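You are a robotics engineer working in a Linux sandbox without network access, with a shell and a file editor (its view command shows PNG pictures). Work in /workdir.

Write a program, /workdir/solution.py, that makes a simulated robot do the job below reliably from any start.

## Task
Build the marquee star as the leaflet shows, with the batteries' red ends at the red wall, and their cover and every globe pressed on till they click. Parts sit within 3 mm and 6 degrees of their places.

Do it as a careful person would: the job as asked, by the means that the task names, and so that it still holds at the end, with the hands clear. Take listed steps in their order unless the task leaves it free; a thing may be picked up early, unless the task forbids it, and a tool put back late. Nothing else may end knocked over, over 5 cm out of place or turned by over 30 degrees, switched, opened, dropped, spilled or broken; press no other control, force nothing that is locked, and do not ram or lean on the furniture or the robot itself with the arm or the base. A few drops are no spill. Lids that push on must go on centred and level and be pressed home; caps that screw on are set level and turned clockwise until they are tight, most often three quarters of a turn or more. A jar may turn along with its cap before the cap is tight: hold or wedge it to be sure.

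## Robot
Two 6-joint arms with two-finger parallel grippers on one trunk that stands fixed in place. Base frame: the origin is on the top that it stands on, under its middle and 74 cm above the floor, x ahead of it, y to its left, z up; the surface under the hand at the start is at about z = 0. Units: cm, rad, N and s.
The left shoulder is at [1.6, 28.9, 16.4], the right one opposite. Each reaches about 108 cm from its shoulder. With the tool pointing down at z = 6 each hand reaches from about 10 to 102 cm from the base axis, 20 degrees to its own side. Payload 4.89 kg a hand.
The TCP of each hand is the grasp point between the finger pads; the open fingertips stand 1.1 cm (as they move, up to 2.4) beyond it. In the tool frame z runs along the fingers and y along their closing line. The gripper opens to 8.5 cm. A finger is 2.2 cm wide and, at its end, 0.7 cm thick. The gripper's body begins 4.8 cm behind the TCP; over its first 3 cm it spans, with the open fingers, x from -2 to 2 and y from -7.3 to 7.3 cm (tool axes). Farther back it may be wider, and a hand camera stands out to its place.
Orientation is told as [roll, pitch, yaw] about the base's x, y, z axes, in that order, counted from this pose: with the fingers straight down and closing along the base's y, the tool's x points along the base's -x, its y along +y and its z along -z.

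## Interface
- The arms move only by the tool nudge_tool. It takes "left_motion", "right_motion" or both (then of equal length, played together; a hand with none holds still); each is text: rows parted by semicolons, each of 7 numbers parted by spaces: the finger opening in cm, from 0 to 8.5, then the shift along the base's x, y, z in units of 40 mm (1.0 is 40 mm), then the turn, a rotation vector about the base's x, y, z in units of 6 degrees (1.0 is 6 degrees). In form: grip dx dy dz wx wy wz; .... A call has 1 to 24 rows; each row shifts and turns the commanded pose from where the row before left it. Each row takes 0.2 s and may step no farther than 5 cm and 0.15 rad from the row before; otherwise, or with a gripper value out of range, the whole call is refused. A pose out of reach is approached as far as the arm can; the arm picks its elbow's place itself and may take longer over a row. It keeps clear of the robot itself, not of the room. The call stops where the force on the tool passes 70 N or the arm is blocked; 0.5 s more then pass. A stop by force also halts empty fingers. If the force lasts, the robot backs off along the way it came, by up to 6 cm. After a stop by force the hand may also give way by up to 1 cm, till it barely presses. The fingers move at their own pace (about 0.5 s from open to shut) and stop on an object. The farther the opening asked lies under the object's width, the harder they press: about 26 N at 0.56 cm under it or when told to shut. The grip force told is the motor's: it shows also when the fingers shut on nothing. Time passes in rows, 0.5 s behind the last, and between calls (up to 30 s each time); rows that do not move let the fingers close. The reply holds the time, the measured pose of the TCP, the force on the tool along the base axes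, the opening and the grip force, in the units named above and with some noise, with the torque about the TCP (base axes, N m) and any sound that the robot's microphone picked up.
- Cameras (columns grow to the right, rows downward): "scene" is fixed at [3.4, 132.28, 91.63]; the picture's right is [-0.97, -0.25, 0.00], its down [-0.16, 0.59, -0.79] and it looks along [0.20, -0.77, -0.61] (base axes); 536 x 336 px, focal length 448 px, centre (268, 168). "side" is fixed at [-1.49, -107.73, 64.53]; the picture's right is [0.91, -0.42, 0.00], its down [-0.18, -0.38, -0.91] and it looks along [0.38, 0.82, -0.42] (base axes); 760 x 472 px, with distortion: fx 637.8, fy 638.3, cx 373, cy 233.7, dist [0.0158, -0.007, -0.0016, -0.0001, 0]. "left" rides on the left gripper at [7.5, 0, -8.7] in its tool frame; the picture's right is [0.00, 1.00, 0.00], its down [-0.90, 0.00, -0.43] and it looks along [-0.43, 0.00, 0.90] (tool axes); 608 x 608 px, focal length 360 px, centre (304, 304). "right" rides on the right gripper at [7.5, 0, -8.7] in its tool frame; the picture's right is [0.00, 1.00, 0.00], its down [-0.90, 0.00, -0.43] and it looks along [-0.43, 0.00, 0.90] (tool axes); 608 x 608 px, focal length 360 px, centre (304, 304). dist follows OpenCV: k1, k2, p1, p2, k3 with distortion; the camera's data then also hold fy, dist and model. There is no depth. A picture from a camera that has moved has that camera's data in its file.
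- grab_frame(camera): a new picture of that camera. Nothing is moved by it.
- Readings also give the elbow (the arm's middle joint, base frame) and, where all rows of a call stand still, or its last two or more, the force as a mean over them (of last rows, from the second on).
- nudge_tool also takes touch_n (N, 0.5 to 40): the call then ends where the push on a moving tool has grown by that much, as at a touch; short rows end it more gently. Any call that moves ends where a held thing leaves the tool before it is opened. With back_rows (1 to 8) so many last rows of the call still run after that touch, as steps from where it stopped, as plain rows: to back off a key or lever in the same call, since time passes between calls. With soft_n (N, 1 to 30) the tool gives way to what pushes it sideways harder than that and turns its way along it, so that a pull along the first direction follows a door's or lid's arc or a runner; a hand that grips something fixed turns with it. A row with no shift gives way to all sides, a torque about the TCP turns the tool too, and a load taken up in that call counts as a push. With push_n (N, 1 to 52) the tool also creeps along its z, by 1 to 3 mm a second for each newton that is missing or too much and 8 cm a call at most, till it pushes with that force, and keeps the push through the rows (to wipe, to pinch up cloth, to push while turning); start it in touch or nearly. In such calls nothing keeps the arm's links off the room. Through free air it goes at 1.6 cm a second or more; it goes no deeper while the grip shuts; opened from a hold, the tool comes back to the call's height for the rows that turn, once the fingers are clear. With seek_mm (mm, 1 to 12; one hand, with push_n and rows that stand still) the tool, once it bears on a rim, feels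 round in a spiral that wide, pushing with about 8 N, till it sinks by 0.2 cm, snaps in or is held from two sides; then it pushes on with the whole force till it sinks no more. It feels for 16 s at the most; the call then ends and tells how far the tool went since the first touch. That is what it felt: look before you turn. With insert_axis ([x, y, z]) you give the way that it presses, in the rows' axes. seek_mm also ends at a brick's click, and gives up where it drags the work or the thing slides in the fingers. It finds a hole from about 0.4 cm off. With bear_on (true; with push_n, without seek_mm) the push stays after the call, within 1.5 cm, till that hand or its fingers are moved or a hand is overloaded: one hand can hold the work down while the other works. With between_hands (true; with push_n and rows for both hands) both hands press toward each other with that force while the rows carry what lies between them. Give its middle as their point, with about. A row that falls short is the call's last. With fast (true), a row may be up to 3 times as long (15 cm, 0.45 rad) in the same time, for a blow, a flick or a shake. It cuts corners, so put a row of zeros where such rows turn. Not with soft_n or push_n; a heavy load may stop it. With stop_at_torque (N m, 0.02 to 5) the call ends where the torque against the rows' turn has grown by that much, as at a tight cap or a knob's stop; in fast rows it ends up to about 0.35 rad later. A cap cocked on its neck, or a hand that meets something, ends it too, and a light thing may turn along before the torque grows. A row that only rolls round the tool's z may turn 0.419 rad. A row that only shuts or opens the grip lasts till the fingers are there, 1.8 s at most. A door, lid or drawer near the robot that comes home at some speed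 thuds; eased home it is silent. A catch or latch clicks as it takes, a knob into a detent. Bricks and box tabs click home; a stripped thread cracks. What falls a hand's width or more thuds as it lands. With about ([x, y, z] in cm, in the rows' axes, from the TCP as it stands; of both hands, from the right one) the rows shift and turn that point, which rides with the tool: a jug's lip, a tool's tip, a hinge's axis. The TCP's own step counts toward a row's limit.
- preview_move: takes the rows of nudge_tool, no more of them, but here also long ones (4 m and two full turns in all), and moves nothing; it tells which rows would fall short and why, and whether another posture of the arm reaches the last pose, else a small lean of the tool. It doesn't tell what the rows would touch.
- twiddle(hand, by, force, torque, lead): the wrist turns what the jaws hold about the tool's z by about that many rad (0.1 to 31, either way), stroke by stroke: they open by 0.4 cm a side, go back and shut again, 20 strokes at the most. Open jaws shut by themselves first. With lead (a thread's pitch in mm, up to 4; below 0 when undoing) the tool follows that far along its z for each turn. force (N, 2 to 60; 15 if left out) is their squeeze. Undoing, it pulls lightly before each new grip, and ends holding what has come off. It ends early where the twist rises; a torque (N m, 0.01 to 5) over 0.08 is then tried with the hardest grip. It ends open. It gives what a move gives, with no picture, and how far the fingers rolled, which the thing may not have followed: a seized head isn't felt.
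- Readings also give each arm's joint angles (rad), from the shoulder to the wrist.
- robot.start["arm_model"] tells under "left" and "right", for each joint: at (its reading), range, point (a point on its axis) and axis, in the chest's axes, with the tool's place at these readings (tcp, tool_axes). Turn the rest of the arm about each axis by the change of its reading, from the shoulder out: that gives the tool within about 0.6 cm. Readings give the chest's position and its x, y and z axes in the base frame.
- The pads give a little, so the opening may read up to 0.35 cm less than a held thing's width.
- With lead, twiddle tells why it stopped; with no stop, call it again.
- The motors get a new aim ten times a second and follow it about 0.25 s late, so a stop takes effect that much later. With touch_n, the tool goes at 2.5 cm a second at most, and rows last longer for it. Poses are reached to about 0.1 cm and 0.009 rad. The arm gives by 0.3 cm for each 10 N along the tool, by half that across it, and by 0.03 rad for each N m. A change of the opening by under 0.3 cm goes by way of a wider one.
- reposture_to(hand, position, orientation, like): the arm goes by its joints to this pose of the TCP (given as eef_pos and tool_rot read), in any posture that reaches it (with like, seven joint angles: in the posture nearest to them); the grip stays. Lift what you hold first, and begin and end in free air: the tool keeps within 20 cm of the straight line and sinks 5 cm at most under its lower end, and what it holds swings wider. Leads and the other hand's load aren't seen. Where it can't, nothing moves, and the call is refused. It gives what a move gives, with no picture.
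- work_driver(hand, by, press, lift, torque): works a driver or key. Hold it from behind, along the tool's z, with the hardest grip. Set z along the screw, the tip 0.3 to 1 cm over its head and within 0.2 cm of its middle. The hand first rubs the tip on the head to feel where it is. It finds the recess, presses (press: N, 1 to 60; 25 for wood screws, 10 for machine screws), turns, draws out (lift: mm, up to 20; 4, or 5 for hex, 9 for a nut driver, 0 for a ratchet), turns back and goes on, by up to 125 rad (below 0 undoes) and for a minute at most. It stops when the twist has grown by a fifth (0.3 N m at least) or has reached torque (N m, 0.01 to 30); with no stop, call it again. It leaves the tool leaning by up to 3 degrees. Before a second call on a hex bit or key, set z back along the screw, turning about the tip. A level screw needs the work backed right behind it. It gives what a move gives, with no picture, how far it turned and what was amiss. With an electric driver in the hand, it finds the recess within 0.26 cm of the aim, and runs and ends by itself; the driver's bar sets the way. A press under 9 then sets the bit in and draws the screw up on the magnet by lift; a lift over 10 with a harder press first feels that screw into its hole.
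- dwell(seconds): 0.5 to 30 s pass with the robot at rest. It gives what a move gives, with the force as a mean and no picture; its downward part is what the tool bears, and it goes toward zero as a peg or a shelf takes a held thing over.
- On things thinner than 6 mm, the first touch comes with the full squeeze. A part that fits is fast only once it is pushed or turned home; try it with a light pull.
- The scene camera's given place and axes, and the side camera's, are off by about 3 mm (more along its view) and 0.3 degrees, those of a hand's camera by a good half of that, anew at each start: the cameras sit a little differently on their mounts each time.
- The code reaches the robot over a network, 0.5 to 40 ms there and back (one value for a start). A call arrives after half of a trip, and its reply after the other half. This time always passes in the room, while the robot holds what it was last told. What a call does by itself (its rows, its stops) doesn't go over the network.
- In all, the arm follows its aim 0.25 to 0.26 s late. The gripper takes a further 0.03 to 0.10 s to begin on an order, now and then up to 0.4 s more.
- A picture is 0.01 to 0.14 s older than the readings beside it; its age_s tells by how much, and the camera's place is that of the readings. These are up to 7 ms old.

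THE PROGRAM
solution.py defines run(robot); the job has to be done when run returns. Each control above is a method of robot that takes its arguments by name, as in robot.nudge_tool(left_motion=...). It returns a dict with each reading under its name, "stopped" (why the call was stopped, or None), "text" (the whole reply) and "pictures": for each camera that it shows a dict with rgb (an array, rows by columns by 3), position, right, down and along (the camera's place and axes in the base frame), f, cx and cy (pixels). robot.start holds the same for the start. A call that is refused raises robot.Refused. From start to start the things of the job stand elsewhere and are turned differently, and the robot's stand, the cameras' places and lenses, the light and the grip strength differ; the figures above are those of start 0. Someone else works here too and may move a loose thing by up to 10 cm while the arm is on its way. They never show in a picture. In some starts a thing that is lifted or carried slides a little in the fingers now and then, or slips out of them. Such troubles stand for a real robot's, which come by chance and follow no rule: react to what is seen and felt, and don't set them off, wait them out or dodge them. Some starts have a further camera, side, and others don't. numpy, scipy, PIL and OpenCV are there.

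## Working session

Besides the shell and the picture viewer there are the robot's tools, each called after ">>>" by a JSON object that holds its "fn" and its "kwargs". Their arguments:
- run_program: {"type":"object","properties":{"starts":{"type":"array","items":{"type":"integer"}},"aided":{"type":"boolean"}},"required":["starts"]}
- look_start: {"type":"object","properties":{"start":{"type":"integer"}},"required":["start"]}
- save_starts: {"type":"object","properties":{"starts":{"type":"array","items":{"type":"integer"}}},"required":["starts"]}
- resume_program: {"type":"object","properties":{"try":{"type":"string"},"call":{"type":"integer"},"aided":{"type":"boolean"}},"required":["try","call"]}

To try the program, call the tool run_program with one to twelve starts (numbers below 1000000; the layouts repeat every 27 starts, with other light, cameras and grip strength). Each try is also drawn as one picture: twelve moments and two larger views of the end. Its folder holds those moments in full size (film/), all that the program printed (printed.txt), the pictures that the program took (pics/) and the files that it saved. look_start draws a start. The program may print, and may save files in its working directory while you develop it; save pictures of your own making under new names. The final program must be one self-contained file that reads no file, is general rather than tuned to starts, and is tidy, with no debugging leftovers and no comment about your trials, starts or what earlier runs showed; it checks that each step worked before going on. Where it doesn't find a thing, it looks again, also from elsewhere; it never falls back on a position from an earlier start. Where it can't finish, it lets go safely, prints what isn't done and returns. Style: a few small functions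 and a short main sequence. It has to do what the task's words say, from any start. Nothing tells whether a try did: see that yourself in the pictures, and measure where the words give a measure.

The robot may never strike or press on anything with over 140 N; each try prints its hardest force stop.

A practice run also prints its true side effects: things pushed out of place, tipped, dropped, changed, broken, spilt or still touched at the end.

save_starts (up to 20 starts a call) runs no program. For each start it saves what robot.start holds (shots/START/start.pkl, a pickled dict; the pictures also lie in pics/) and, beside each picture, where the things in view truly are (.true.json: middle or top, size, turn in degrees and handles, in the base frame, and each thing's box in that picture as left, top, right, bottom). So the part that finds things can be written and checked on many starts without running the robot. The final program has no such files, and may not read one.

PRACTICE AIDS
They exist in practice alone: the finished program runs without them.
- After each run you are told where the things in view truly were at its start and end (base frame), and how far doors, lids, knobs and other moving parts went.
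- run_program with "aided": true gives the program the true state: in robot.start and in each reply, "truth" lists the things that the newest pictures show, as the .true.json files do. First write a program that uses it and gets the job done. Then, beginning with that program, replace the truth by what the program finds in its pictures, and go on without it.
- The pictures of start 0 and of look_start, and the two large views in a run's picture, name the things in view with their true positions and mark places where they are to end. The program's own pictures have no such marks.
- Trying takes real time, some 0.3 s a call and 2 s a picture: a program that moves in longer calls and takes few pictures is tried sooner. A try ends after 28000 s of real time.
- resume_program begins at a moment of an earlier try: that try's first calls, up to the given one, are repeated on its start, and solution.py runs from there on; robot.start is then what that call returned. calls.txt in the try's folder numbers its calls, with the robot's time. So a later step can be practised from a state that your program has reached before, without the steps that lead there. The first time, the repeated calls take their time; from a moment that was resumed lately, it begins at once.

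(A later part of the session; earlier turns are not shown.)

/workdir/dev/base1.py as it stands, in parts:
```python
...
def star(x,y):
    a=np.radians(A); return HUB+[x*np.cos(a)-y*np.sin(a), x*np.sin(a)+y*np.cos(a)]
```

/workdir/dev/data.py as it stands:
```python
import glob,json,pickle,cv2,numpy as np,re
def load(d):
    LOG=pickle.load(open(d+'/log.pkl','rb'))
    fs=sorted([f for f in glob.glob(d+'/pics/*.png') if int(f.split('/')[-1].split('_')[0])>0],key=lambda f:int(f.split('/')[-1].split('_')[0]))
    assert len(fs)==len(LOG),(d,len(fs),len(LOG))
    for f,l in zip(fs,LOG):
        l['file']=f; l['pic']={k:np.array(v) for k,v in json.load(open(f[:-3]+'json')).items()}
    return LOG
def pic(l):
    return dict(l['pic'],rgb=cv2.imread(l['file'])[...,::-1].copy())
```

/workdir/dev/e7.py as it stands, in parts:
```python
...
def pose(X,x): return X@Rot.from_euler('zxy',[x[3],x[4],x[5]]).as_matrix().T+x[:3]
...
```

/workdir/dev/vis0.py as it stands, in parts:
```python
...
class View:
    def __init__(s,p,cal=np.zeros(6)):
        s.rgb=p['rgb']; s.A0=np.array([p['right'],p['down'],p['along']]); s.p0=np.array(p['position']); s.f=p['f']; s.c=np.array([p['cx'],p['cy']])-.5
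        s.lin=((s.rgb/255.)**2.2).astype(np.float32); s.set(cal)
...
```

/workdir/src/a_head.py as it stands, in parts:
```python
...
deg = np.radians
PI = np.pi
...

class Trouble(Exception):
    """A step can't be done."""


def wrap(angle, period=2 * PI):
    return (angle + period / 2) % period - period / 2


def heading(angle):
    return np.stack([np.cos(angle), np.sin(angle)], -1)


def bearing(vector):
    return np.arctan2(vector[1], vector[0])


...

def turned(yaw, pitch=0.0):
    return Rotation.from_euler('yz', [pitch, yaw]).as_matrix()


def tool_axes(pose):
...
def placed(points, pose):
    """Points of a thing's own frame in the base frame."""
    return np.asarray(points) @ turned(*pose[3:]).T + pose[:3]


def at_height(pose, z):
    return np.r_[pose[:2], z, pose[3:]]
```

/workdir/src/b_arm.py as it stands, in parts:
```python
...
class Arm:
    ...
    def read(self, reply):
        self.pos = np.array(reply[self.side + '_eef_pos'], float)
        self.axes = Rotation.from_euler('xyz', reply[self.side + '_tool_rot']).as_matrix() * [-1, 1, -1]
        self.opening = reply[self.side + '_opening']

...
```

View /workdir/v/a.png

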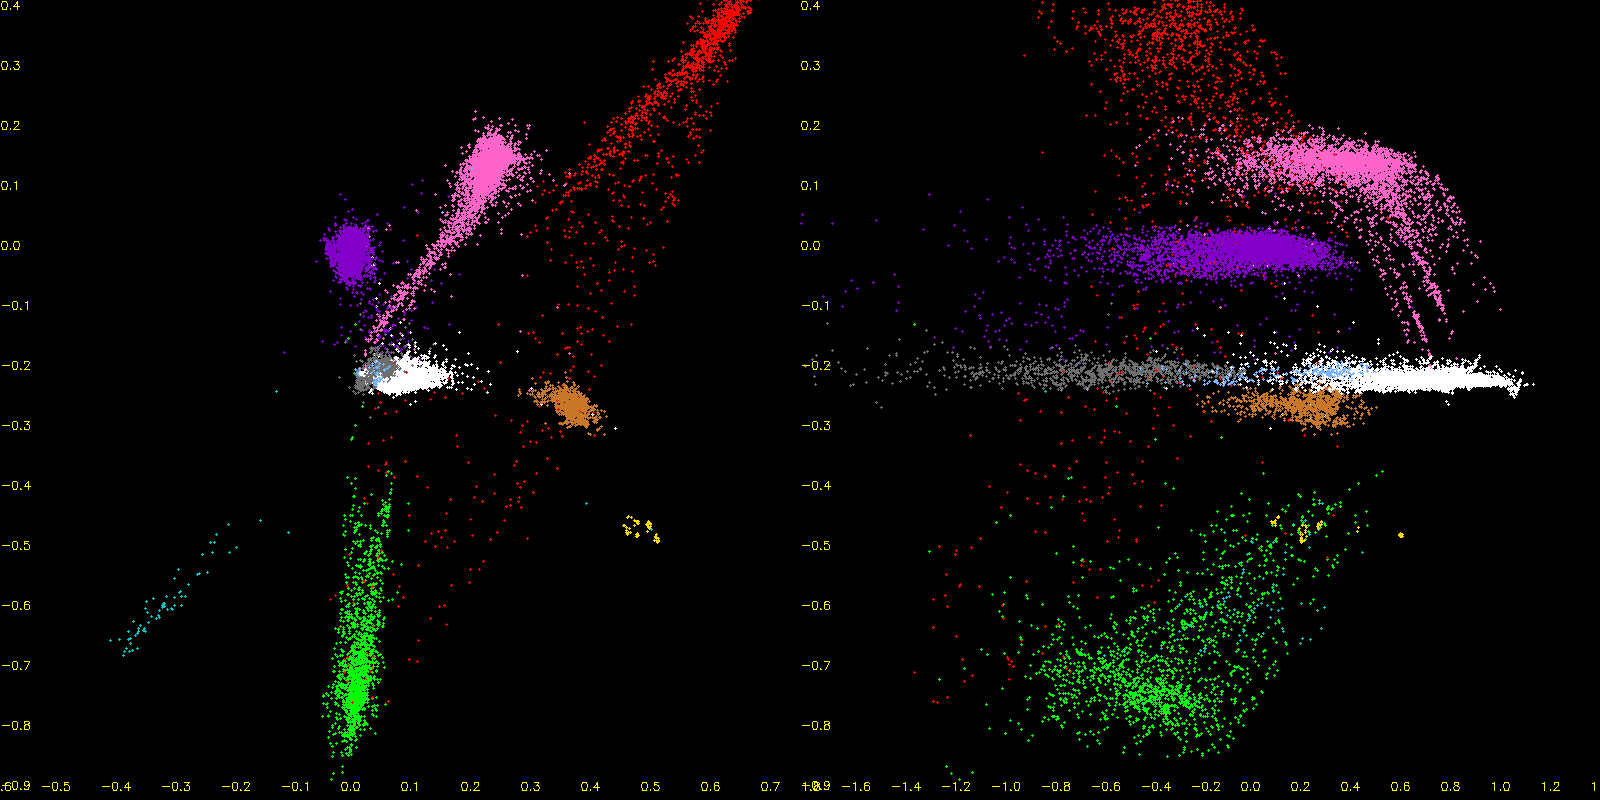

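```bash
cd /workdir; python3 - <<'E'
import re
s=open('src/a_head.py').read()
s=s.replace('''def turned(yaw, pitch=0.0):
    return Rotation.from_euler('yz', [pitch, yaw]).as_matrix()
''','''def turned(yaw, pitch=0.0):
    cy, sy, cp, sp = np.cos(yaw), np.sin(yaw), np.cos(pitch), np.sin(pitch)
    return np.array([[cy * cp, -sy, cy * sp], [sy * cp, cy, sy * sp], [-sp, 0, cp]])
''')
s=s.replace('''

class Trouble''','''
# The kit
RIM, FACE_TOP, FACE_SEATED = 4.72, 0.4, 4.0
BALL, NECK, NECK_END, LYING = 1.25, 0.7, 2.05, deg(73)
LEAFLET_SIZE = np.array([19.3, 42.0, 26.5])

# Colours, as the logarithms of purple over green and of red over blue, counted from the mat's
MAT, PINK, GREY, WOOD, RED, GREEN, TEAL, HIDDEN = range(8)
TINTS = [(MAT, 0, 0), (PINK, 0.14, 0.23), (PINK, -0.02, 0.17), (GREY, -0.22, 0.09), (GREY, -0.22, 0.02),
         (WOOD, -0.28, 0.37), (RED, 0.25, 0.5), (RED, 0.02, 0.45), (GREEN, -0.58, 0.04), (TEAL, -0.48, -0.2)]


class Trouble''')
s+='''

def star_corners(tip, notch):
    return np.c_[heading(np.arange(10) * PI / 5) * np.tile([tip, notch], 5)[:, None], np.zeros(10)]


def box_corners(length, width, heights=(0,)):
    return np.array([[x * length / 2, y * width / 2, z] for z in heights
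                     for x, y in ((1, 1), (-1, 1), (-1, -1), (1, -1))])


def circle(radius, z=0.0, count=32):
    return np.c_[radius * heading(np.arange(count) * 2 * PI / count), np.full(count, z)]


def along_edges(corners, spacing):
    """Points along a closed polygon, and the direction of its edge at each."""
    edges = np.roll(corners, -1, 0) - corners
    ends = np.cumsum(np.linalg.norm(edges, axis=1))
    way = np.arange(spacing / 2, ends[-1], spacing)
    index = np.searchsorted(ends, way)
    unit = edges[index] / np.linalg.norm(edges[index], axis=1)[:, None]
    return corners[index] + edges[index] - unit * (ends[index] - way)[:, None], unit


RIM_OUTSIDE, RIM_INSIDE, FACE = star_corners(15.48, 7.9), star_corners(14.62, 7.465), star_corners(14.43, 7.36)
BATTERY = np.vstack([circle(0.725, end) for end in (-2.4, 2.4)])[:, ::-1]
COVER = box_corners(5.9, 5.2, (-0.25, 0))
GLOBE_NECK = np.vstack([circle(NECK, -1.0), circle(NECK, -NECK_END)])
'''
open('src/a_head.py','w').write(s)
E
cat > src/c_vision.py <<'E'


# ---------------------------------------------------------------- seeing

CELL = 0.25
GRID = np.mgrid[-10:82:CELL, -66:86:CELL].transpose(1, 2, 0)
BRIGHT, TEALNESS = np.array([0.33, 0.34, 0.33]), np.array([-1.0, 1.0, 0.0])
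CONTRAST = np.array([[0.3, 1.2, 0], [0.3, -1.2, -1.2], [0.3, 0, 1.2]])


class Camera:
    """What is learnt about a hand camera: how it sits on its mount, and how it shows the mat."""

    def __init__(self):
        self.mount = np.zeros(6)
        self.mat = np.array([0.2, -0.06])


class View:
    """One picture of a hand camera, with a colour label for each pixel."""

    def __init__(self, picture, camera, opening):
        self.camera, self.rgb = camera, picture['rgb'].astype(np.float32)
        self.f, self.middle = picture['f'], np.array([picture['cx'], picture['cy']]) - 0.5
        self.given = np.array(picture['position']), np.array([picture[k] for k in ('right', 'down', 'along')])
        self.set_mount(camera.mount)
        red, green, blue = np.log(cv2.GaussianBlur(self.rgb, (0, 0), 0.8) + 3).transpose(2, 0, 1)
        tint = np.dstack([(red + blue) / 2 - green, (red - blue) / 2])
        purple = (abs(tint - camera.mat) < [0.11, 0.13]).all(2)
        if purple.mean() > 0.1:
            camera.mat = np.median(tint[purple], axis=0)
        table = np.array(TINTS, np.float32)
        self.colour = table[np.argmin([((tint - np.float32(camera.mat + t[1:])) ** 2).sum(2) for t in table], 0), 0]
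        inner = 12.7 * opening - 3
        finger = np.array([[inner, 327], [inner + 55, 335], [inner + 100, 405], [310, 425], [310, 610],
                           [0, 610], [0, 530], [inner, 530]])
        for side in (-1, 1):
            cv2.fillPoly(self.colour, [np.int32(finger * [side, 1] + [self.middle[0], 0])], HIDDEN)

    def set_mount(self, mount):
        position, axes = self.given
        self.eye, self.axes = position + mount[:3] @ axes, cv2.Rodrigues(mount[3:])[0] @ axes

    def pixel(self, points):
        seen = (points - self.eye) @ self.axes.T
        return self.middle + self.f * seen[..., :2] / np.maximum(seen[..., 2:], 0.1)

    def on_level(self, point, z):
        """Where the line of sight through a point meets the level z."""
        return self.eye + (point - self.eye) * (z - self.eye[2]) / (point[2] - self.eye[2])

    def colour_at(self, points):
        pixels = np.float32(self.pixel(np.atleast_3d(points.T).T).clip(-9, 9999))
        found = cv2.remap(self.colour, pixels, None, cv2.INTER_NEAREST, borderValue=HIDDEN)
        return found.reshape(points.shape[:-1])

    def from_above(self, z):
        return self.colour_at(np.dstack([GRID, np.full(GRID.shape[:2], z)]))

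    def edges(self, points, tangents, reach, shade):
        """The best edge within reach pixels across each outline point: its place, normal and strength.

        With a shade (weights of red, green and blue), only edges count where it falls to the right."""
        at = self.pixel(points)
        along = self.pixel(points + 1e-3 * tangents) - at
        along /= np.linalg.norm(along, axis=1)[:, None] + 1e-12
        across = np.c_[-along[:, 1], along[:, 0]]
        steps = np.arange(-reach - 2, reach + 2.1, 0.25)
        line = at[:, None] + steps[:, None] * across[:, None]
        profile = sum(cv2.remap(self.rgb, np.float32(line + k * along[:, None]), None, cv2.INTER_LINEAR)
                      for k in (-1, 0, 1)) / 3
        slope = ndimage.gaussian_filter1d(profile, 3, axis=1, order=1) * 4
        slope = np.linalg.norm(slope @ CONTRAST, axis=2) if shade is None else -slope @ shade
        best = (slope * np.exp(-0.3 * (steps / reach) ** 2))[:, 7:-7].argmax(1) + 7
        before, peak, after = (slope[np.arange(len(at)), best + k] for k in (-1, 0, 1))
        shift = steps[best] + 0.25 * np.clip((before - after) / (2 * (before - 2 * peak + after) - 1e-9), -1, 1)
        return at + shift[:, None] * across, across, np.where(abs(steps[best]) <= reach, peak, 0)


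def rim_outline(view, pose):
    """Both edges of the body's rim, without the faint one above a wall that faces the camera."""
    outer, outer_way = along_edges(RIM_OUTSIDE, 0.4)
    inner, inner_way = along_edges(RIM_INSIDE, 0.4)
    eye = (view.eye - pose[:3]) @ turned(*pose[3:])
    sharp = np.cross(outer_way, eye - outer)[:, 2] > 0
    return np.vstack([outer[sharp], inner]), np.vstack([outer_way[sharp], -inner_way])


def face_outline(view, pose):
    return along_edges(FACE, 0.3)


def ball_outline(view, pose):
    sight = (view.eye - pose[:3]) @ turned(*pose[3:])
    sine = BALL / np.linalg.norm(sight)
    frame = Rotation.align_vectors([sight], [[0, 0, 1]])[0].as_matrix()
    return along_edges(circle(BALL * np.sqrt(1 - sine ** 2), BALL * sine, 96) @ frame.T, 0.12)


def hull_outline(corners):
    """The outline of a convex thing with these corners."""
    def outline(view, pose):
        hull = cv2.convexHull(np.float32(view.pixel(placed(corners, pose))), returnPoints=False)
        return along_edges(corners[hull[:, 0]], 0.1)
    return outline


def fit(views, outline, guess, spread, reaches=(5, 3, 2), shade=None, shown=None):
    """Fits an outline to the pictures' edges; gives the pose and the share of the outline that agrees.

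    spread tells how far each number may be off, 0 for a fixed one; six more spreads free the camera's mount.
    shown(view, points) picks the points to use; by default those that no finger hides."""
    start = np.r_[guess, views[0].camera.mount]
    free, values = np.flatnonzero(spread), start.copy()
    shown = shown or (lambda view, points: view.colour_at(points) != HIDDEN)

    def misses(numbers):
        values[free] = numbers
        result = []
        for view, own, found, across in sightings:
            if len(spread) > 5:
                view.set_mount(values[5:])
            result.append(((view.pixel(placed(own, values[:5])) - found) * across).sum(1))
        return np.concatenate(result + [0.5 * (numbers - start[free]) / np.array(spread)[free]])

    for reach in reaches:
        sightings, count = [], 0
        for view in views:
            own, tangents = outline(view, values[:5])
            points = placed(own, values[:5])
            found, across, strength = view.edges(points, tangents @ turned(*values[3:5]).T, reach, shade)
            wanted = shown(view, points)
            keep = wanted & (strength > 2.5)
            sightings.append((view, own[keep], found[keep], across[keep]))
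            count += wanted.sum()
        best = least_squares(misses, values[free], loss='cauchy', f_scale=0.5, x_scale=np.array(spread)[free],
                             xtol=1e-5, ftol=1e-4, max_nfev=25)
        agreeing = (abs(misses(best.x)[:-len(free)]) < 0.8).sum()
    if len(spread) > 5:
        views[0].camera.mount = values[5:]
    return values[:5], agreeing / max(count, 30)


def share_from_above(views, colours, z):
    """For each cell of the table, the share of the views of it that show one of the colours."""
    maps = np.array([view.from_above(z) for view in views])
    seen = (maps != HIDDEN).sum(0)
    return np.float32(np.where(seen, np.isin(maps, colours).sum(0) / np.maximum(seen, 1), 0.4))


def matches(image, corners, yaws, margin, least):
    """Places [x, y, yaw], best first, where the polygon is filled in the map and its margin is empty."""
    size = int((np.linalg.norm(corners, axis=1).max() + margin) / CELL) + 2
    scores = []
    for yaw in yaws:
        inside = np.zeros((2 * size + 1,) * 2, np.uint8)
        cv2.fillPoly(inside, [np.int32(np.round((corners @ turned(yaw).T)[:, 1::-1] / CELL + size))], 1)
        around = (ndimage.distance_transform_edt(1 - inside) * CELL <= margin) & (inside == 0)
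        scores.append(cv2.filter2D(image, -1, np.float32(inside / inside.sum() - around / around.sum())))
    best, which = np.max(scores, 0), np.argmax(scores, 0)
    peaks = np.argwhere((best == ndimage.maximum_filter(best, 9)) & (best > least))
    return [np.r_[GRID[i, j], yaws[which[i, j]]] for i, j in sorted(peaks, key=lambda p: -best[tuple(p)])]
E
cat > dev/lib.py <<'E'
import sys,os; sys.path.insert(0,'/workdir/dev')
import glob
for f in sorted(glob.glob('/workdir/src/[a-d]_*.py')): exec(compile(open(f).read(),f,'exec'))
from data import *
np.set_printoptions(suppress=True,precision=2,linewidth=170)
PAL=np.array([(130,60,100),(200,100,255),(200,200,200),(40,120,200),(0,0,255),(0,255,0),(200,200,0),(0,0,0)],np.uint8)
def views(d,sel=lambda l:True):
    cams={'left':Camera(),'right':Camera()}; L=[l for l in load(d) if sel(l)]
    for l in L: l['view']=View(pic(l),cams[l['side']],l['opening'])
    return L
DIRS=sorted(glob.glob('/workdir/runs/01[23]_start*'),key=lambda d:int(d.split('start')[1]))
E
python3 - <<'E'
exec(open('/workdir/dev/lib.py').read())
import time
ims=[]
for d in DIRS:
    if int(d.split('start')[1]) not in (7,12,1,17): continue
    t=time.time(); L=views(d); print(d,time.time()-t)
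    row=[]
    for i in (5,6,11,16):
        v=L[i]['view']; row.append(np.vstack([cv2.resize(np.uint8(v.rgb[...,::-1]),None,fx=.37,fy=.37,interpolation=cv2.INTER_AREA),cv2.resize(PAL[v.colour.astype(int)],None,fx=.37,fy=.37,interpolation=cv2.INTER_AREA)]))
    ims.append(np.hstack(row))
cv2.imwrite('v/a.png',np.vstack([np.hstack(ims[:2]),np.hstack(ims[2:])]))
E
```

```text
/workdir/runs/013_start1 4.445672035217285
/workdir/runs/013_start7 6.624941349029541
/workdir/runs/013_start12 5.2455220222473145
/workdir/runs/013_start17 4.991211891174316
```

View /workdir/v/a.png

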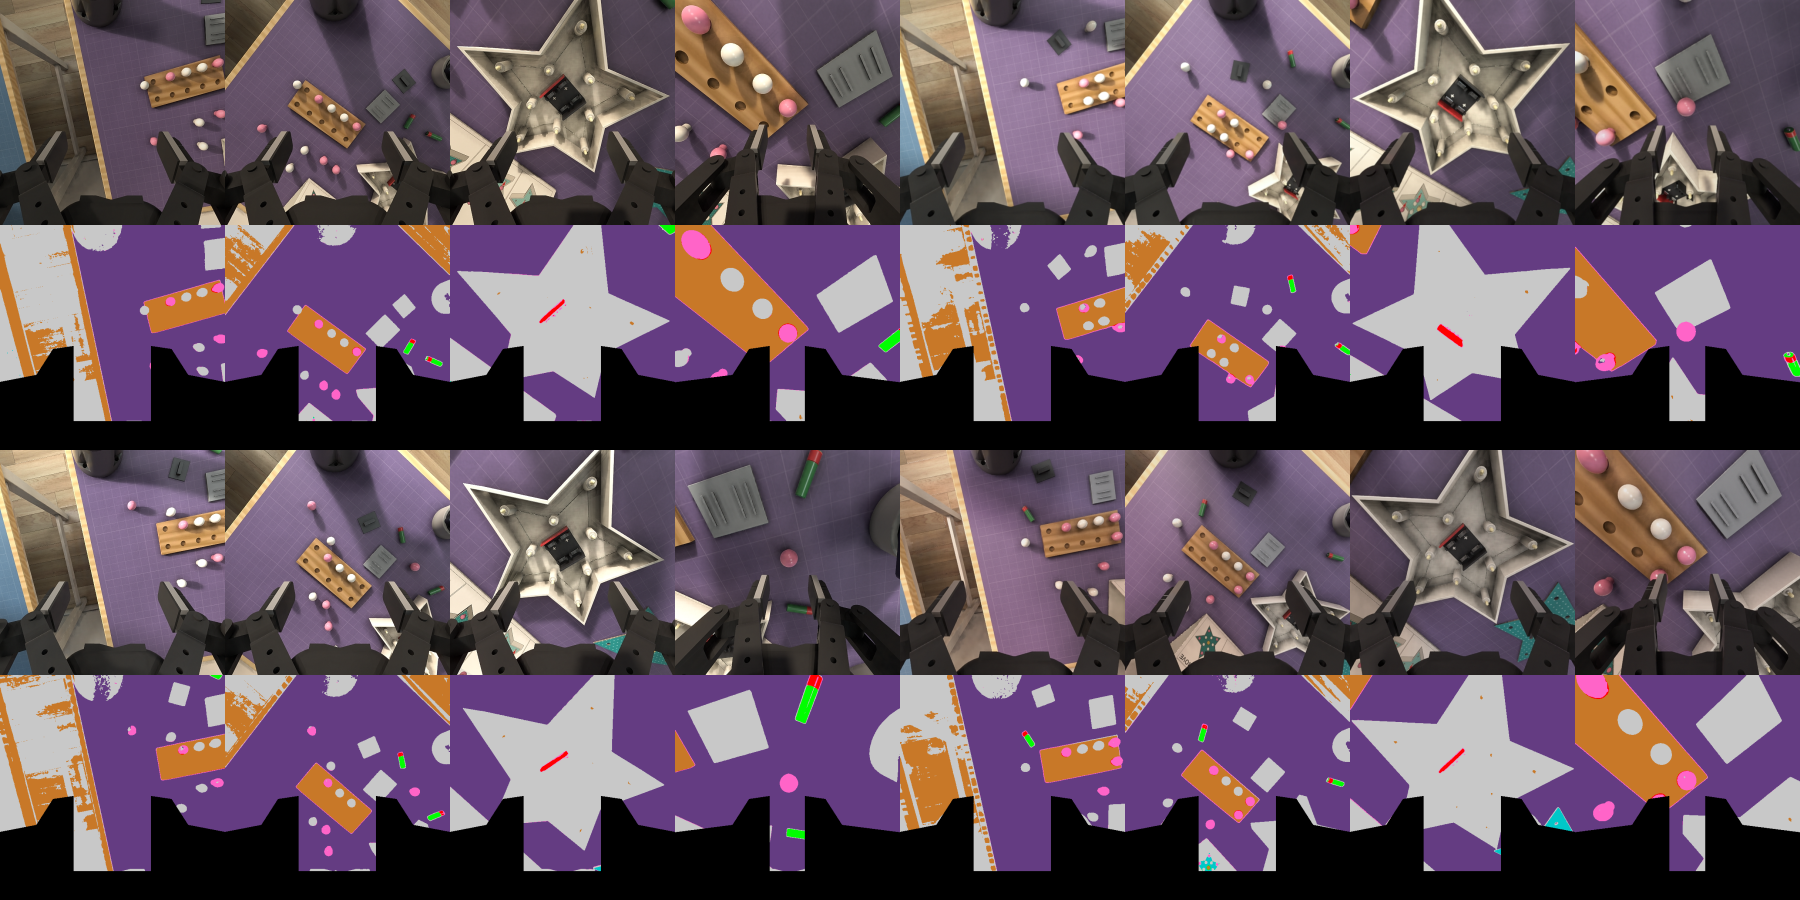

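```bash
cd /workdir; python3 - <<'E'
exec(open('/workdir/dev/lib.py').read())
for k in range(27):
    s=pickle.load(open(f'shots/{k}/start.pkl','rb')); o=[]
    for side in('left','right'):
        p=s['pictures'][side]; A=Rotation.from_euler('xyz',s[side+'_tool_rot']).as_matrix()*[-1,1,-1]
        o.append(((p['position']-np.array(s[side+'_eef_pos']))@A,p['along']@A))
    print(k,*o[0],*o[1])
E
```

```text
0 [ 7.51 -0.03 -8.84] [-0.43  0.    0.9 ] [ 7.44  0.02 -8.76] [-0.43  0.    0.9 ]
1 [ 7.46  0.03 -8.8 ] [-0.43 -0.    0.9 ] [ 7.49  0.07 -8.79] [-0.43 -0.    0.9 ]
2 [ 7.52 -0.04 -8.83] [-0.43  0.    0.9 ] [ 7.45 -0.06 -8.79] [-0.43  0.    0.9 ]
3 [ 7.52  0.01 -8.83] [-0.43 -0.    0.9 ] [ 7.52 -0.05 -8.74] [-0.43  0.    0.9 ]
4 [ 7.56  0.   -8.78] [-0.43 -0.    0.9 ] [ 7.54 -0.02 -8.73] [-0.43 -0.    0.9 ]
5 [ 7.54  0.02 -8.81] [-0.43 -0.    0.9 ] [ 7.55 -0.04 -8.79] [-0.43  0.    0.9 ]
6 [ 7.48 -0.02 -8.81] [-0.43 -0.    0.9 ] [ 7.48  0.04 -8.76] [-0.43 -0.    0.9 ]
7 [ 7.49  0.02 -8.83] [-0.43  0.    0.9 ] [ 7.47  0.06 -8.76] [-0.43 -0.    0.9 ]
8 [ 7.47 -0.02 -8.83] [-0.43 -0.    0.9 ] [ 7.41  0.04 -8.76] [-0.43 -0.    0.9 ]
9 [ 7.54 -0.01 -8.8 ] [-0.43  0.    0.9 ] [ 7.52 -0.05 -8.76] [-0.43  0.    0.9 ]
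10 [ 7.54 -0.06 -8.82] [-0.43 -0.    0.9 ] [ 7.5  -0.08 -8.75] [-0.43 -0.    0.9 ]
11 [ 7.53 -0.01 -8.82] [-0.43  0.    0.9 ] [ 7.48 -0.02 -8.77] [-0.43  0.    0.9 ]
12 [ 7.5   0.02 -8.79] [-0.43  0.    0.9 ] [ 7.51  0.03 -8.75] [-0.43  0.    0.9 ]
13 [ 7.55  0.02 -8.81] [-0.43  0.    0.9 ] [ 7.54  0.01 -8.75] [-0.43  0.    0.9 ]
14 [ 7.51 -0.03 -8.85] [-0.43  0.    0.9 ] [ 7.53 -0.04 -8.73] [-0.43  0.    0.9 ]
15 [ 7.51 -0.04 -8.79] [-0.43  0.    0.9 ] [ 7.46 -0.03 -8.75] [-0.43  0.    0.9 ]
16 [ 7.52  0.05 -8.8 ] [-0.43 -0.    0.9 ] [ 7.59  0.03 -8.76] [-0.43 -0.    0.9 ]
17 [ 7.49  0.   -8.81] [-0.43 -0.    0.9 ] [ 7.48  0.03 -8.75] [-0.43 -0.    0.9 ]
18 [ 7.51  0.02 -8.79] [-0.43  0.    0.9 ] [ 7.52  0.06 -8.75] [-0.43 -0.    0.9 ]
19 [ 7.52 -0.05 -8.82] [-0.43  0.    0.9 ] [ 7.49 -0.09 -8.75] [-0.43  0.    0.9 ]
20 [ 7.5   0.04 -8.84] [-0.43  0.    0.9 ] [ 7.6   0.05 -8.78] [-0.43  0.    0.9 ]
21 [ 7.5  -0.04 -8.81] [-0.43 -0.    0.9 ] [ 7.43 -0.02 -8.78] [-0.43 -0.    0.9 ]
22 [ 7.5  -0.01 -8.79] [-0.43 -0.    0.9 ] [ 7.46  0.05 -8.77] [-0.43 -0.    0.9 ]
23 [ 7.5  -0.03 -8.85] [-0.43 -0.    0.9 ] [ 7.5  -0.07 -8.77] [-0.43 -0.    0.9 ]
24 [ 7.53 -0.02 -8.81] [-0.43 -0.    0.9 ] [ 7.55 -0.09 -8.78] [-0.43  0.    0.9 ]
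25 [ 7.52 -0.01 -8.82] [-0.43 -0.    0.9 ] [ 7.44 -0.01 -8.76] [-0.43 -0.    0.9 ]
26 [ 7.51 -0.02 -8.8 ] [-0.43  0.    0.9 ] [ 7.45 -0.03 -8.77] [-0.43  0.    0.9 ]
```

```bash
cd /workdir; python3 - <<'E'
exec(open('/workdir/dev/lib.py').read())
for d in DIRS[:3]:
    L=[l for l in load(d) if l['side']=='right']
    A=np.array([np.r_[(l['pic']['position']-l['pos'])@l['axes'],100*l['pic']['right']@l['axes'][:,[0,2]],l['pos']-l['aim'][:3]] for l in L])
    print(d); print(A.T)
E
```

```text
/workdir/runs/013_start1
[[ 7.54  7.48  7.47  7.49  7.5   7.48  7.57  7.46  7.5   7.48  7.48  7.44  7.46  7.45  7.45  7.47  7.47  7.46]
 [ 0.05  0.08  0.02  0.07  0.07  0.04  0.07 -0.   -0.06 -0.01 -0.01 -0.03  0.02  0.02  0.08  0.04  0.07  0.04]
 [-8.75 -8.79 -8.77 -8.74 -8.76 -8.78 -8.78 -8.76 -8.76 -8.75 -8.75 -8.76 -8.74 -8.75 -8.77 -8.75 -8.74 -8.78]
 [ 0.05  0.02  0.01  0.02  0.04 -0.01  0.1   0.06 -0.1  -0.12  0.02  0.09  0.11 -0.01 -0.15  0.09  0.14  0.02]
 [ 0.07  0.07 -0.06  0.12 -0.01 -0.01  0.04  0.05 -0.06  0.08  0.12  0.01  0.07  0.08  0.18  0.01 -0.01  0.05]
 [ 0.04 -0.04 -0.03 -0.02  0.07  0.04  0.03  0.02 -0.1   0.06  0.06 -0.05  0.08  0.07  0.01  0.09  0.04 -0.04]
 [-0.03  0.07 -0.03 -0.04 -0.08 -0.07 -0.04 -0.01 -0.02  0.12 -0.01 -0.11 -0.03  0.08 -0.02  0.01 -0.03 -0.04]
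 [-0.05  0.    0.04  0.01  0.04 -0.11  0.12  0.04  0.04  0.06  0.06 -0.15 -0.13 -0.13 -0.03 -0.12 -0.18 -0.03]]
/workdir/runs/013_start2
[[ 7.42  7.48  7.54  7.48  7.47  7.49  7.42  7.52  7.55  7.51  7.54  7.49  7.5   7.5   7.52  7.51  7.57  7.48  7.5   7.51  7.48  7.48]
 [-0.01 -0.05 -0.06 -0.05 -0.06 -0.03  0.01 -0.08  0.05 -0.06 -0.07 -0.03 -0.06 -0.08 -0.06 -0.04 -0.04 -0.05 -0.05 -0.05 -0.07 -0.07]
 [-8.77 -8.76 -8.77 -8.79 -8.76 -8.78 -8.78 -8.76 -8.79 -8.76 -8.73 -8.78 -8.74 -8.76 -8.75 -8.77 -8.75 -8.76 -8.76 -8.75 -8.77 -8.73]
 [-0.13  0.03 -0.   -0.01 -0.01 -0.12 -0.14 -0.11 -0.03  0.1  -0.14 -0.03 -0.    0.06 -0.08  0.03 -0.14 -0.03 -0.   -0.08  0.04  0.03]
 [-0.02 -0.08 -0.29 -0.19 -0.04 -0.11  0.1  -0.33  0.13 -0.19 -0.07 -0.07 -0.2  -0.19 -0.18 -0.17 -0.24 -0.04 -0.18 -0.18 -0.08 -0.17]
 [ 0.01 -0.04 -0.03  0.06  0.02  0.02 -0.11 -0.12 -0.12 -0.04  0.03  0.01 -0.02 -0.03 -0.08 -0.04  0.13  0.    0.08  0.    0.07  0.12]
 [ 0.03 -0.03  0.06  0.07 -0.04  0.   -0.16 -0.01 -0.01  0.07  0.11  0.04 -0.05 -0.07  0.13  0.04 -0.06  0.1   0.09 -0.05 -0.03  0.15]
 [-0.01  0.07  0.05  0.06  0.06 -0.04  0.08  0.04  0.03  0.1   0.12 -0.1  -0.03 -0.01  0.04  0.04 -0.05  0.03 -0.03  0.08 -0.01  0.  ]]
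/workdir/runs/013_start4
[[ 7.52  7.53  7.54  7.52  7.52  7.55  7.46  7.54  7.47  7.52  7.55  7.55  7.57  7.54  7.54  7.57  7.57  7.51  7.55  7.55]
 [-0.03 -0.04 -0.04 -0.04 -0.02 -0.01 -0.06 -0.02  0.04  0.03 -0.01 -0.02 -0.01  0.03 -0.   -0.03  0.01 -0.03 -0.03 -0.02]
 [-8.73 -8.74 -8.73 -8.74 -8.75 -8.76 -8.73 -8.73 -8.77 -8.77 -8.76 -8.71 -8.72 -8.75 -8.78 -8.74 -8.75 -8.77 -8.77 -8.76]
 [-0.06 -0.17  0.02 -0.2  -0.05 -0.07  0.02 -0.02 -0.05 -0.16 -0.02 -0.1  -0.   -0.08 -0.06 -0.08 -0.04 -0.14  0.01 -0.02]
 [ 0.18  0.09  0.09 -0.05  0.14  0.22  0.05  0.02 -0.18  0.02 -0.05  0.16 -0.02  0.22  0.17  0.03  0.15  0.08  0.13  0.2 ]
 [-0.02  0.05 -0.09  0.08  0.07  0.12  0.04 -0.05 -0.06 -0.1   0.07 -0.09 -0.06  0.12  0.14  0.08 -0.04  0.18 -0.13  0.01]
 [-0.03 -0.02 -0.02  0.09  0.01  0.09  0.07 -0.07 -0.05 -0.05 -0.06  0.03  0.08 -0.03  0.1  -0.13 -0.02 -0.05 -0.12  0.05]
 [-0.06  0.01  0.04  0.03  0.03 -0.05  0.05 -0.09 -0.12 -0.05  0.07  0.03  0.   -0.04 -0.05  0.18  0.1   0.17  0.06  0.03]]
```

```bash
cd /workdir; python3 - <<'E'
exec(open('/workdir/dev/lib.py').read())
C=np.array([[0,1,0],[-.9028,0,-.4301],[-.4301,0,.9028]])
E1=[];E2=[]
for d in DIRS:
    L=[l for l in load(d) if l['side']=='right']
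    e1=np.array([l['pos']-l['aim'][:3] for l in L])
    def tcp(l):
        p=l['pic']; A=np.array([p['right'],p['down'],p['along']]).T@C
        return p['position']-A@[7.5,0,-8.76]
    e2=np.array([tcp(l)-l['aim'][:3] for l in L]); E1+=list(e1); E2+=list(e2)
    print(d[-8:],(100*e1.mean(0)),100*e2.mean(0),100*(e1-e2).mean(0),100*(e1-e2).std(0))
print(100*np.std(E1,0),100*np.std(E2,0))
E
```

```text
3_start1 [ 1.91 -1.45 -2.84] [ 3.34  4.03 -2.94] [-1.44 -5.48  0.1 ] [1.58 1.95 1.41]
3_start2 [-0.41  1.77  2.48] [ 1.27 -2.77  2.49] [-1.68  4.54 -0.02] [1.72 1.27 1.45]
3_start4 [ 1.63 -0.62  1.65] [-1.04 -5.52  1.01] [2.68 4.9  0.64] [1.67 1.34 1.62]
3_start5 [ 2.73  1.36 -2.69] [-2.61 -1.66 -2.58] [ 5.34  3.01 -0.11] [1.54 1.71 1.33]
3_start7 [-3.87  2.3   2.88] [0.03 8.07 3.49] [-3.9  -5.78 -0.61] [1.38 1.72 1.59]
_start10 [-0.88  2.73 -0.67] [ 1.21 -5.33  0.93] [-2.09  8.06 -1.59] [1.55 1.72 1.89]
_start12 [-0.77 -3.63  1.37] [-5.48  2.28  0.68] [ 4.71 -5.91  0.68] [1.47 1.31 1.63]
_start15 [1.33 6.66 0.02] [ 4.06  4.24 -0.6 ] [-2.72  2.42  0.62] [1.29 1.57 1.54]
_start16 [-2.64 -1.44  0.28] [-9.75  0.86  0.18] [ 7.12 -2.3   0.1 ] [1.78 1.75 1.46]
_start17 [1.91 0.37 1.73] [7.06 2.34 1.77] [-5.15 -1.96 -0.03] [2.01 1.71 1.77]
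_start18 [2.73 1.78 2.02] [-0.33  6.92  1.39] [ 3.07 -5.14  0.63] [1.43 1.93 1.43]
_start19 [-4.71  0.72  0.11] [-1.95 -4.33  1.18] [-2.76  5.05 -1.07] [1.72 1.61 1.65]
_start25 [-0.43 -0.05  4.33] [ 5.98 -4.06  3.61] [-6.41  4.01  0.72] [1.39 1.46 1.65]
_start26 [-0.26 -3.57  1.89] [ 2.7  -7.32  1.58] [-2.96  3.74  0.3 ] [1.66 1.43 2.  ]
[6.95 7.13 6.95] [8.   8.28 7.19]
```

```bash
cd /workdir; python3 - <<'E'
s=open('src/c_vision.py').read()
s=s.replace('''        inner = 12.7 * opening - 3
        finger = np.array([[inner, 327], [inner + 55, 335], [inner + 100, 405], [310, 425], [310, 610],
                           [0, 610], [0, 530], [inner, 530]])''','''        inner = 12.7 * opening - 6
        finger = np.array([[inner, 323], [inner + 70, 328], [inner + 110, 395], [310, 415], [310, 610],
                           [0, 610], [0, 515], [inner, 515]])''')
s=s.replace("table], 0), 0]\n","table], 0), 0]\n        self.colour = np.uint8(self.colour)\n")
open('src/c_vision.py','w').write(s)
E
cat > src/d_find.py <<'E'


# ---------------------------------------------------------------- finding

@dataclass
class Part:
    """A loose part. A battery's yaw points to its red end; a lying globe's neck points away from its yaw."""
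    kind: str
    pose: np.ndarray
    quality: float


@dataclass
class Leaflet:
    """The leaflet's easel: the middle of its front edge on the table, and the direction in which it leans."""
    pose: np.ndarray

    def own(self, points):
        return (points[..., :2] - self.pose[:2]) @ turned(self.pose[3])[:2, :2]

    def pushed_off(self, point, margin):
        """The nearest point before or beside the easel that keeps this margin."""
        x, y = self.own(point)
        half = LEAFLET_SIZE[1] / 2 + margin
        if x > -margin and abs(y) < half:
            x, y = (-margin, y) if x + margin < half - abs(y) else (x, np.sign(y) * half)
        return placed([x, y, 0], self.pose)[:2]

    def points(self):
        depth, width, height = LEAFLET_SIZE
        back, side, up = np.mgrid[0:depth:1.0, -width / 2:width / 2 + 0.1:1.0, 0:height:1.0]
        solid = up <= back * np.tan(deg(63))
        return placed(np.stack([back, side, up], -1)[solid & ~ndimage.binary_erosion(solid)], self.pose)


def find_leaflet(views):
    free = share_from_above(views, [MAT], 0)
    free = ndimage.maximum_filter(np.float32(free > 0.45), 2)
    front = box_corners(8, LEAFLET_SIZE[1]) + [4, 0, 0]
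    for x, y, yaw in matches(1 - free, front, deg(np.arange(-40, 41, 2)), 2.5, 0.3):
        pose = np.array([x, y, 0, yaw, 0])
        sheet = placed(np.mgrid[1:7, -18:19:2, 1:2].reshape(3, -1).T, pose)
        colours = np.concatenate([view.colour_at(sheet) for view in views])
        if (colours == GREY).sum() > 0.6 * (colours != HIDDEN).sum() and (colours == TEAL).any():
            return Leaflet(pose)
    return None


def find_star(views, colour, z):
    """The rough pose of the large star of this colour, or None."""
    found = matches(share_from_above(views, [colour], z), FACE, deg(np.arange(0, 72, 3)), 3, 0.45)
    return np.array([*found[0][:2], z, found[0][2], 0]) if found else None


def fit_rim(views, guess, reaches=(8, 4, 2), mount=()):
    return fit(views, rim_outline, at_height(guess, RIM), [0.5, 0.5, 0, 0.03, 0, *mount], reaches, BRIGHT)


def red_wall_yaw(views, star):
    """Of the body's five turns, the one that has the red wall on its right; None if no red is seen."""
    wall = np.array([[x, -2.8, z] for x in np.linspace(-2.2, 2.2, 12) for z in (1.8, 2.1, 2.39)])
    yaws = star[3] + np.arange(5) * 2 * PI / 5
    red = [sum((view.colour_at(placed(wall, [*star[:2], 0, yaw, 0])) == RED).sum() for view in views) for yaw in yaws]
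    return yaws[np.argmax(red)] if max(red) > 12 else None


def share(view, points, colours):
    """The share of these points that the view shows in one of the colours."""
    return np.isin(view.colour_at(points), colours).mean()


def globe_pose(view, centre, colours):
    """Tells by the neck whether a globe stands or lies, and which way."""
    spots = np.vstack([circle(r, z, 10) for r in (0.25, 0.55) for z in (-1.3, -1.6, -1.9)])
    flanks = np.array([[0, side, z] for side in (-1.05, 1.05) for z in (-1.3, -1.6, -1.9)] + [[0, 0, -2.8]])
    sight = (centre - view.eye) / np.linalg.norm(centre - view.eye)

    def evidence(pose):
        neck = placed(spots, pose)
        neck = neck[np.linalg.norm(np.cross(neck - centre, sight), axis=1) > BALL + 0.08]
        shown = 2 * np.isin(view.colour_at(neck), colours).sum() - len(neck) if len(neck) else 0
        return shown - (30 * share(view, placed(flanks, pose), colours) + 5 if pose[4] else 0)

    poses = [np.r_[centre, yaw, LYING] for yaw in deg(np.arange(0, 360, 4))]
    scores = np.array([evidence(pose) for pose in poses])
    upright = np.r_[centre, 0, 0]
    if scores.max() <= evidence(upright):
        return upright
    weights = np.maximum(scores - 0.7 * scores.max(), 0)
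    return np.r_[centre, bearing(weights @ heading(np.array(poses)[:, 3])), LYING]


def find_globes(view):
    solid = np.isin(view.colour, (PINK, GREY))
    for mask in (ndimage.binary_fill_holes(cv2.morphologyEx(np.uint8(view.colour == PINK), cv2.MORPH_OPEN, None)),
                 solid):
        depth = cv2.distanceTransform(np.uint8(mask), cv2.DIST_L2, 5)
        peaks = ndimage.label((depth == ndimage.maximum_filter(depth, 9)) & (depth > 5))
        for row, column in ndimage.center_of_mass(depth, peaks[0], range(1, peaks[1] + 1)):
            ray = np.r_[([column, row] - view.middle) / view.f, 1] @ view.axes
            distance = view.f * BALL / (depth[round(row), round(column)] + 0.5)
            level = (2.2 - view.eye[2]) / min(ray[2], -1e-3)
            if not 0.7 < distance / level < 1.3:
                continue
            guess = np.r_[view.eye + ray * np.clip(distance, 0.7 * level, 1.05 * level), 0, 0]
            pose, quality = fit([view], ball_outline, guess, [3, 3, 3, 0, 0], (4, 2, 1.5))
            inside = pose[:3] + np.vstack([circle(r, 0, 16) for r in (0.5, 0.75, 1.0)]) @ view.axes
            around = pose[:3] + circle(1.7) @ view.axes
            pink = share(view, inside, [PINK, RED]) > 0.25
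            colours = [PINK, RED] if pink else [GREY]
            if quality > 0.6 and share(view, inside, [GREY, *colours]) > 0.9 and share(view, around, [HIDDEN]) < 0.2:
                yield Part('pink globe' if pink else 'white globe', globe_pose(view, pose[:3], colours), quality)


def find_batteries(view):
    count, labels, stats, _ = cv2.connectedComponentsWithStats(
        cv2.morphologyEx(np.uint8(view.colour == GREEN), cv2.MORPH_OPEN, None))
    for label in np.flatnonzero(stats[1:, cv2.CC_STAT_AREA] > 100) + 1:
        pixels = np.argwhere(labels == label)[:, ::-1]
        points = view.on_level(view.eye + np.c_[(pixels - view.middle) / view.f, np.ones(len(pixels))] @ view.axes, 0.9)
        middle, way = points.mean(0), np.linalg.eigh(np.cov(points.T))[1][:, 2]
        ends = [share(view, middle + np.linspace(1.6, 3.0, 8)[:, None] * sign * way, [RED]) for sign in (1, -1)]
        way = way * np.sign(ends[0] - ends[1])
        if max(ends) > 0.2 and 0.7 < np.std(points @ way) < 1.8:
            guess = np.r_[middle + 0.5 * way, bearing(way), 0]
            pose, quality = fit([view], hull_outline(BATTERY), guess, [1, 1, 1, 0.2, 0], (6, 4, 2, 2))
            if quality > 0.55 and share(view, placed(1.1 * BATTERY, pose), [HIDDEN]) < 0.1:
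                yield Part('battery', pose, quality)


def find_covers(view):
    grey = share_from_above([view], [GREY], 0.3)
    for x, y, yaw in matches(grey, COVER[4:], deg(np.arange(0, 180, 10)), 0.8, 0.5)[:3]:
        fits = [fit([view], hull_outline(COVER), [x, y, 0.3, yaw + turn, 0], [1, 1, 0.5, 0.2, 0], (8, 4, 2))
                for turn in (0, PI / 2)]
        pose, quality = max(fits, key=lambda result: result[1])
        if quality > 0.65 and share(view, placed(COVER, pose), [HIDDEN]) == 0:
            yield Part('cover', pose, quality)
E
cat > dev/t1.py <<'E'
exec(open('/workdir/dev/lib.py').read())
import time
for d in DIRS:
    L=views(d,lambda l:l['tag'] in('survey','cal')); S=[l['view'] for l in L if l['tag']=='survey']; C=[l['view'] for l in L if l['tag']=='cal']
    T={t['name']:t for l in L[:10] for t in l['truth']}
    t0=time.time(); lf=find_leaflet(S); t=T['star leaflet']; a=deg(t['yaw']+90)
    o=d[-7:]+' leaf %s %.0f'%((lf.own(np.array(t['centre']))-[9.65,0]),np.degrees(lf.pose[3]-a)) if lf else 'NOLEAF'
    t=T['star face']; a=deg(t['yaw']+90); f=find_star(S,TEAL,FACE_TOP); o+=' face %s %.0f'%(f[:2]-(t['centre'][:2]-1.375*heading(a)),np.degrees(wrap(f[3]-a,2*PI/5)))
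    t=T['marquee star']; a=deg(t['yaw']+90); hub=t['centre'][:2]-1.45*heading(a); s=find_star(S,GREY,RIM); o+=' star %s %.0f'%(s[:2]-hub,np.degrees(wrap(s[3]-a,2*PI/5)))
    s1,q1=fit_rim(C,s,(14,8,4)); s2,q2=fit_rim(C,s1,(4,2,2),[.17]*3+[.003]*3)
    y=red_wall_yaw(C,s2)
    print(o,'%.2f %.2f'%(q1,q2),s2[:2]-hub,'%.1f'%np.degrees(wrap(y-a)),C[0].camera.mount*[1,1,1,100,100,100],'%.1fs'%(time.time()-t0))
    np.save(d+'/mount.npy',C[0].camera.mount)
    print('      ',*[(100*(fit_rim([v],s2+[.15,-.1,0,.005,0])[0]-s2)[[0,1,3]]*[1,1,10]).round(1) for v in C])
E
python3 dev/t1.py
```

```text
_start1 leaf [-0.45  0.6 ] -1 face [-0.03  0.03] 0 star [-0.4  0.3] 0 0.27 0.94 [-0.08 -0.02] 11.3 [-1.38  0.17 -0.37  0.17 -7.89 17.38] 2.7s
       [ 0.   0.3 -0.1] [ 0.2 -0.3 -0.2] [-0.1 -0.1  0.2]
_start2 leaf [-0.41 -0.21] 0 face [0.03 0.15] -2 star [-0.15  0.05] -2 0.71 0.97 [-0.04  0.  ] 0.1 [ 0.04 -0.07 -0.02  0.51  0.15  0.04] 2.5s
       [-0.5  0.5 -0. ] [ 0.7  0.2 -0. ] [-0.5 -0.9  0.5]
_start4 leaf [-0.45  0.05] 0 face [ 0.02 -0.25] 0 star [-0.15 -0.33] 1 0.39 0.89 [-0.11 -0.05] -0.2 [-0.05  0.07  0.17  0.08  0.08 -0.63] 2.5s
       [ 0.  -1.6 -0.6] [-0.6  1.1  1. ] [ 0.6  0.2 -0.3]
_start5 leaf [-0.55 -0.12] 1 face [-0.15  0.09] -1 star [-0.4  0.1] -2 0.44 0.95 [-0.07 -0.05] 0.1 [-0.21 -0.1   0.04  0.37 -0.08 -0.11] 2.8s
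       [-0.  -0.4 -0.4] [-0.2  0.3  0.2] [0.1 0.  0.3]
_start7 leaf [-0.63  0.02] -1 face [0.13 0.17] 1 star [0.17 0.19] -1 0.41 0.88 [0.07 0.06] 0.4 [ 0.09  0.01  0.03  0.12 -0.07 -0.01] 2.7s
       [-0.   0.   0.1] [ 0.2  0.  -0.3] [ 0.  -0.2  0.3]
start10 leaf [-0.69 -0.24] 0 face [-0.06 -0.07] 0 star [-0.1   0.25] 1 0.40 0.95 [ 0.05 -0.08] 0.6 [ 0.01 -0.07  0.01 -0.05 -0.27 -0.04] 3.3s
       [ 0.2 -0.2 -0.1] [-0.3 -0.1  0.1] [0.  0.2 0. ]
start12 leaf [-0.38 -0.18] -1 face [-0.36  0.27] 1 star [-0.21  0.27] 2 0.26 0.92 [-0.05  0.01] 0.6 [-0.09  0.09 -0.62 -0.4   0.49  0.01] 3.6s
       [0.8 0.5 0. ] [-0.1 -0.9 -0.3] [-0.4  0.7 -0. ]
start15 leaf [-0.5  -0.24] 0 face [0.   0.28] 1 star [-0.1  -0.18] 1 0.28 0.84 [-0.    0.03] 0.6 [ 0.06 -0.14  0.02 -0.12  0.17  0.19] 3.6s
       [ 0.5  0.4 -0.2] [-0.3 -0.9 -0.1] [-0.5  0.4  0.2]
start16 leaf [-0.3  0.1] 0 face [-0.11  0.21] 0 star [-0.   0.1] 1 0.38 0.96 [-0.09  0.04] 0.1 [-0.02  0.18  0.11  0.17 -0.17 -0.28] 3.7s
       [-0.5 -0.1 -0. ] [ 0.1  0.7 -0. ] [ 0.2 -0.4  0.2]
start17 leaf [-21.64  36.34] 11 face [0.13 0.02] 1 star [ 0.1  -0.25] 0 0.28 0.96 [ 0.01 -0.02] -0.1 [-0.08  0.22  0.26  0.03 -0.01  0.1 ] 3.7s
       [ 0.5  0.2 -0.6] [-0.1 -0.4  0.6] [-0.5  0.5 -0.3]
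start18 leaf [-0.19  0.16] 1 face [-0.3  -0.09] 1 star [-0.6   0.05] -1 0.43 0.98 [-0.08  0.04] -0.5 [-0.11 -0.06  0.02  0.21 -0.   -0.13] 3.7s
       [-0.8 -0.8  0.4] [0.1 1.6 0.1] [ 0.8 -0.6  0.1]
start19 leaf [-0.51 -0.27] -1 face [-0.08 -0.01] 0 star [-0.1  0.2] 0 0.46 0.92 [ 0.01 -0.04] -0.5 [-0.08 -0.1  -0.17  0.19  0.07 -1.02] 3.5s
       [-0.3 -0.6  0. ] [-0.5  0.8 -0. ] [ 0.8 -0.2  0. ]
start25 leaf [-0.47  0.03] 1 face [ 0.32 -0.27] -1 star [-0.15  0.2 ] 1 0.36 0.94 [ 0.07 -0.08] 0.4 [ 0.13  0.21  0.02 -0.04 -0.04  0.1 ] 3.3s
       [ 0.  -0.8 -0.2] [-0.3  0.3  0.4] [ 0.5  0.1 -0.4]Traceback (most recent call last):
  File "/workdir/dev/t1.py", line 6, in <module>
    t0=time.time(); lf=find_leaflet(S); t=T['star leaflet']; a=deg(t['yaw']+90)
                                          ~^^^^^^^^^^^^^^^^
KeyError: 'star leaflet'
```

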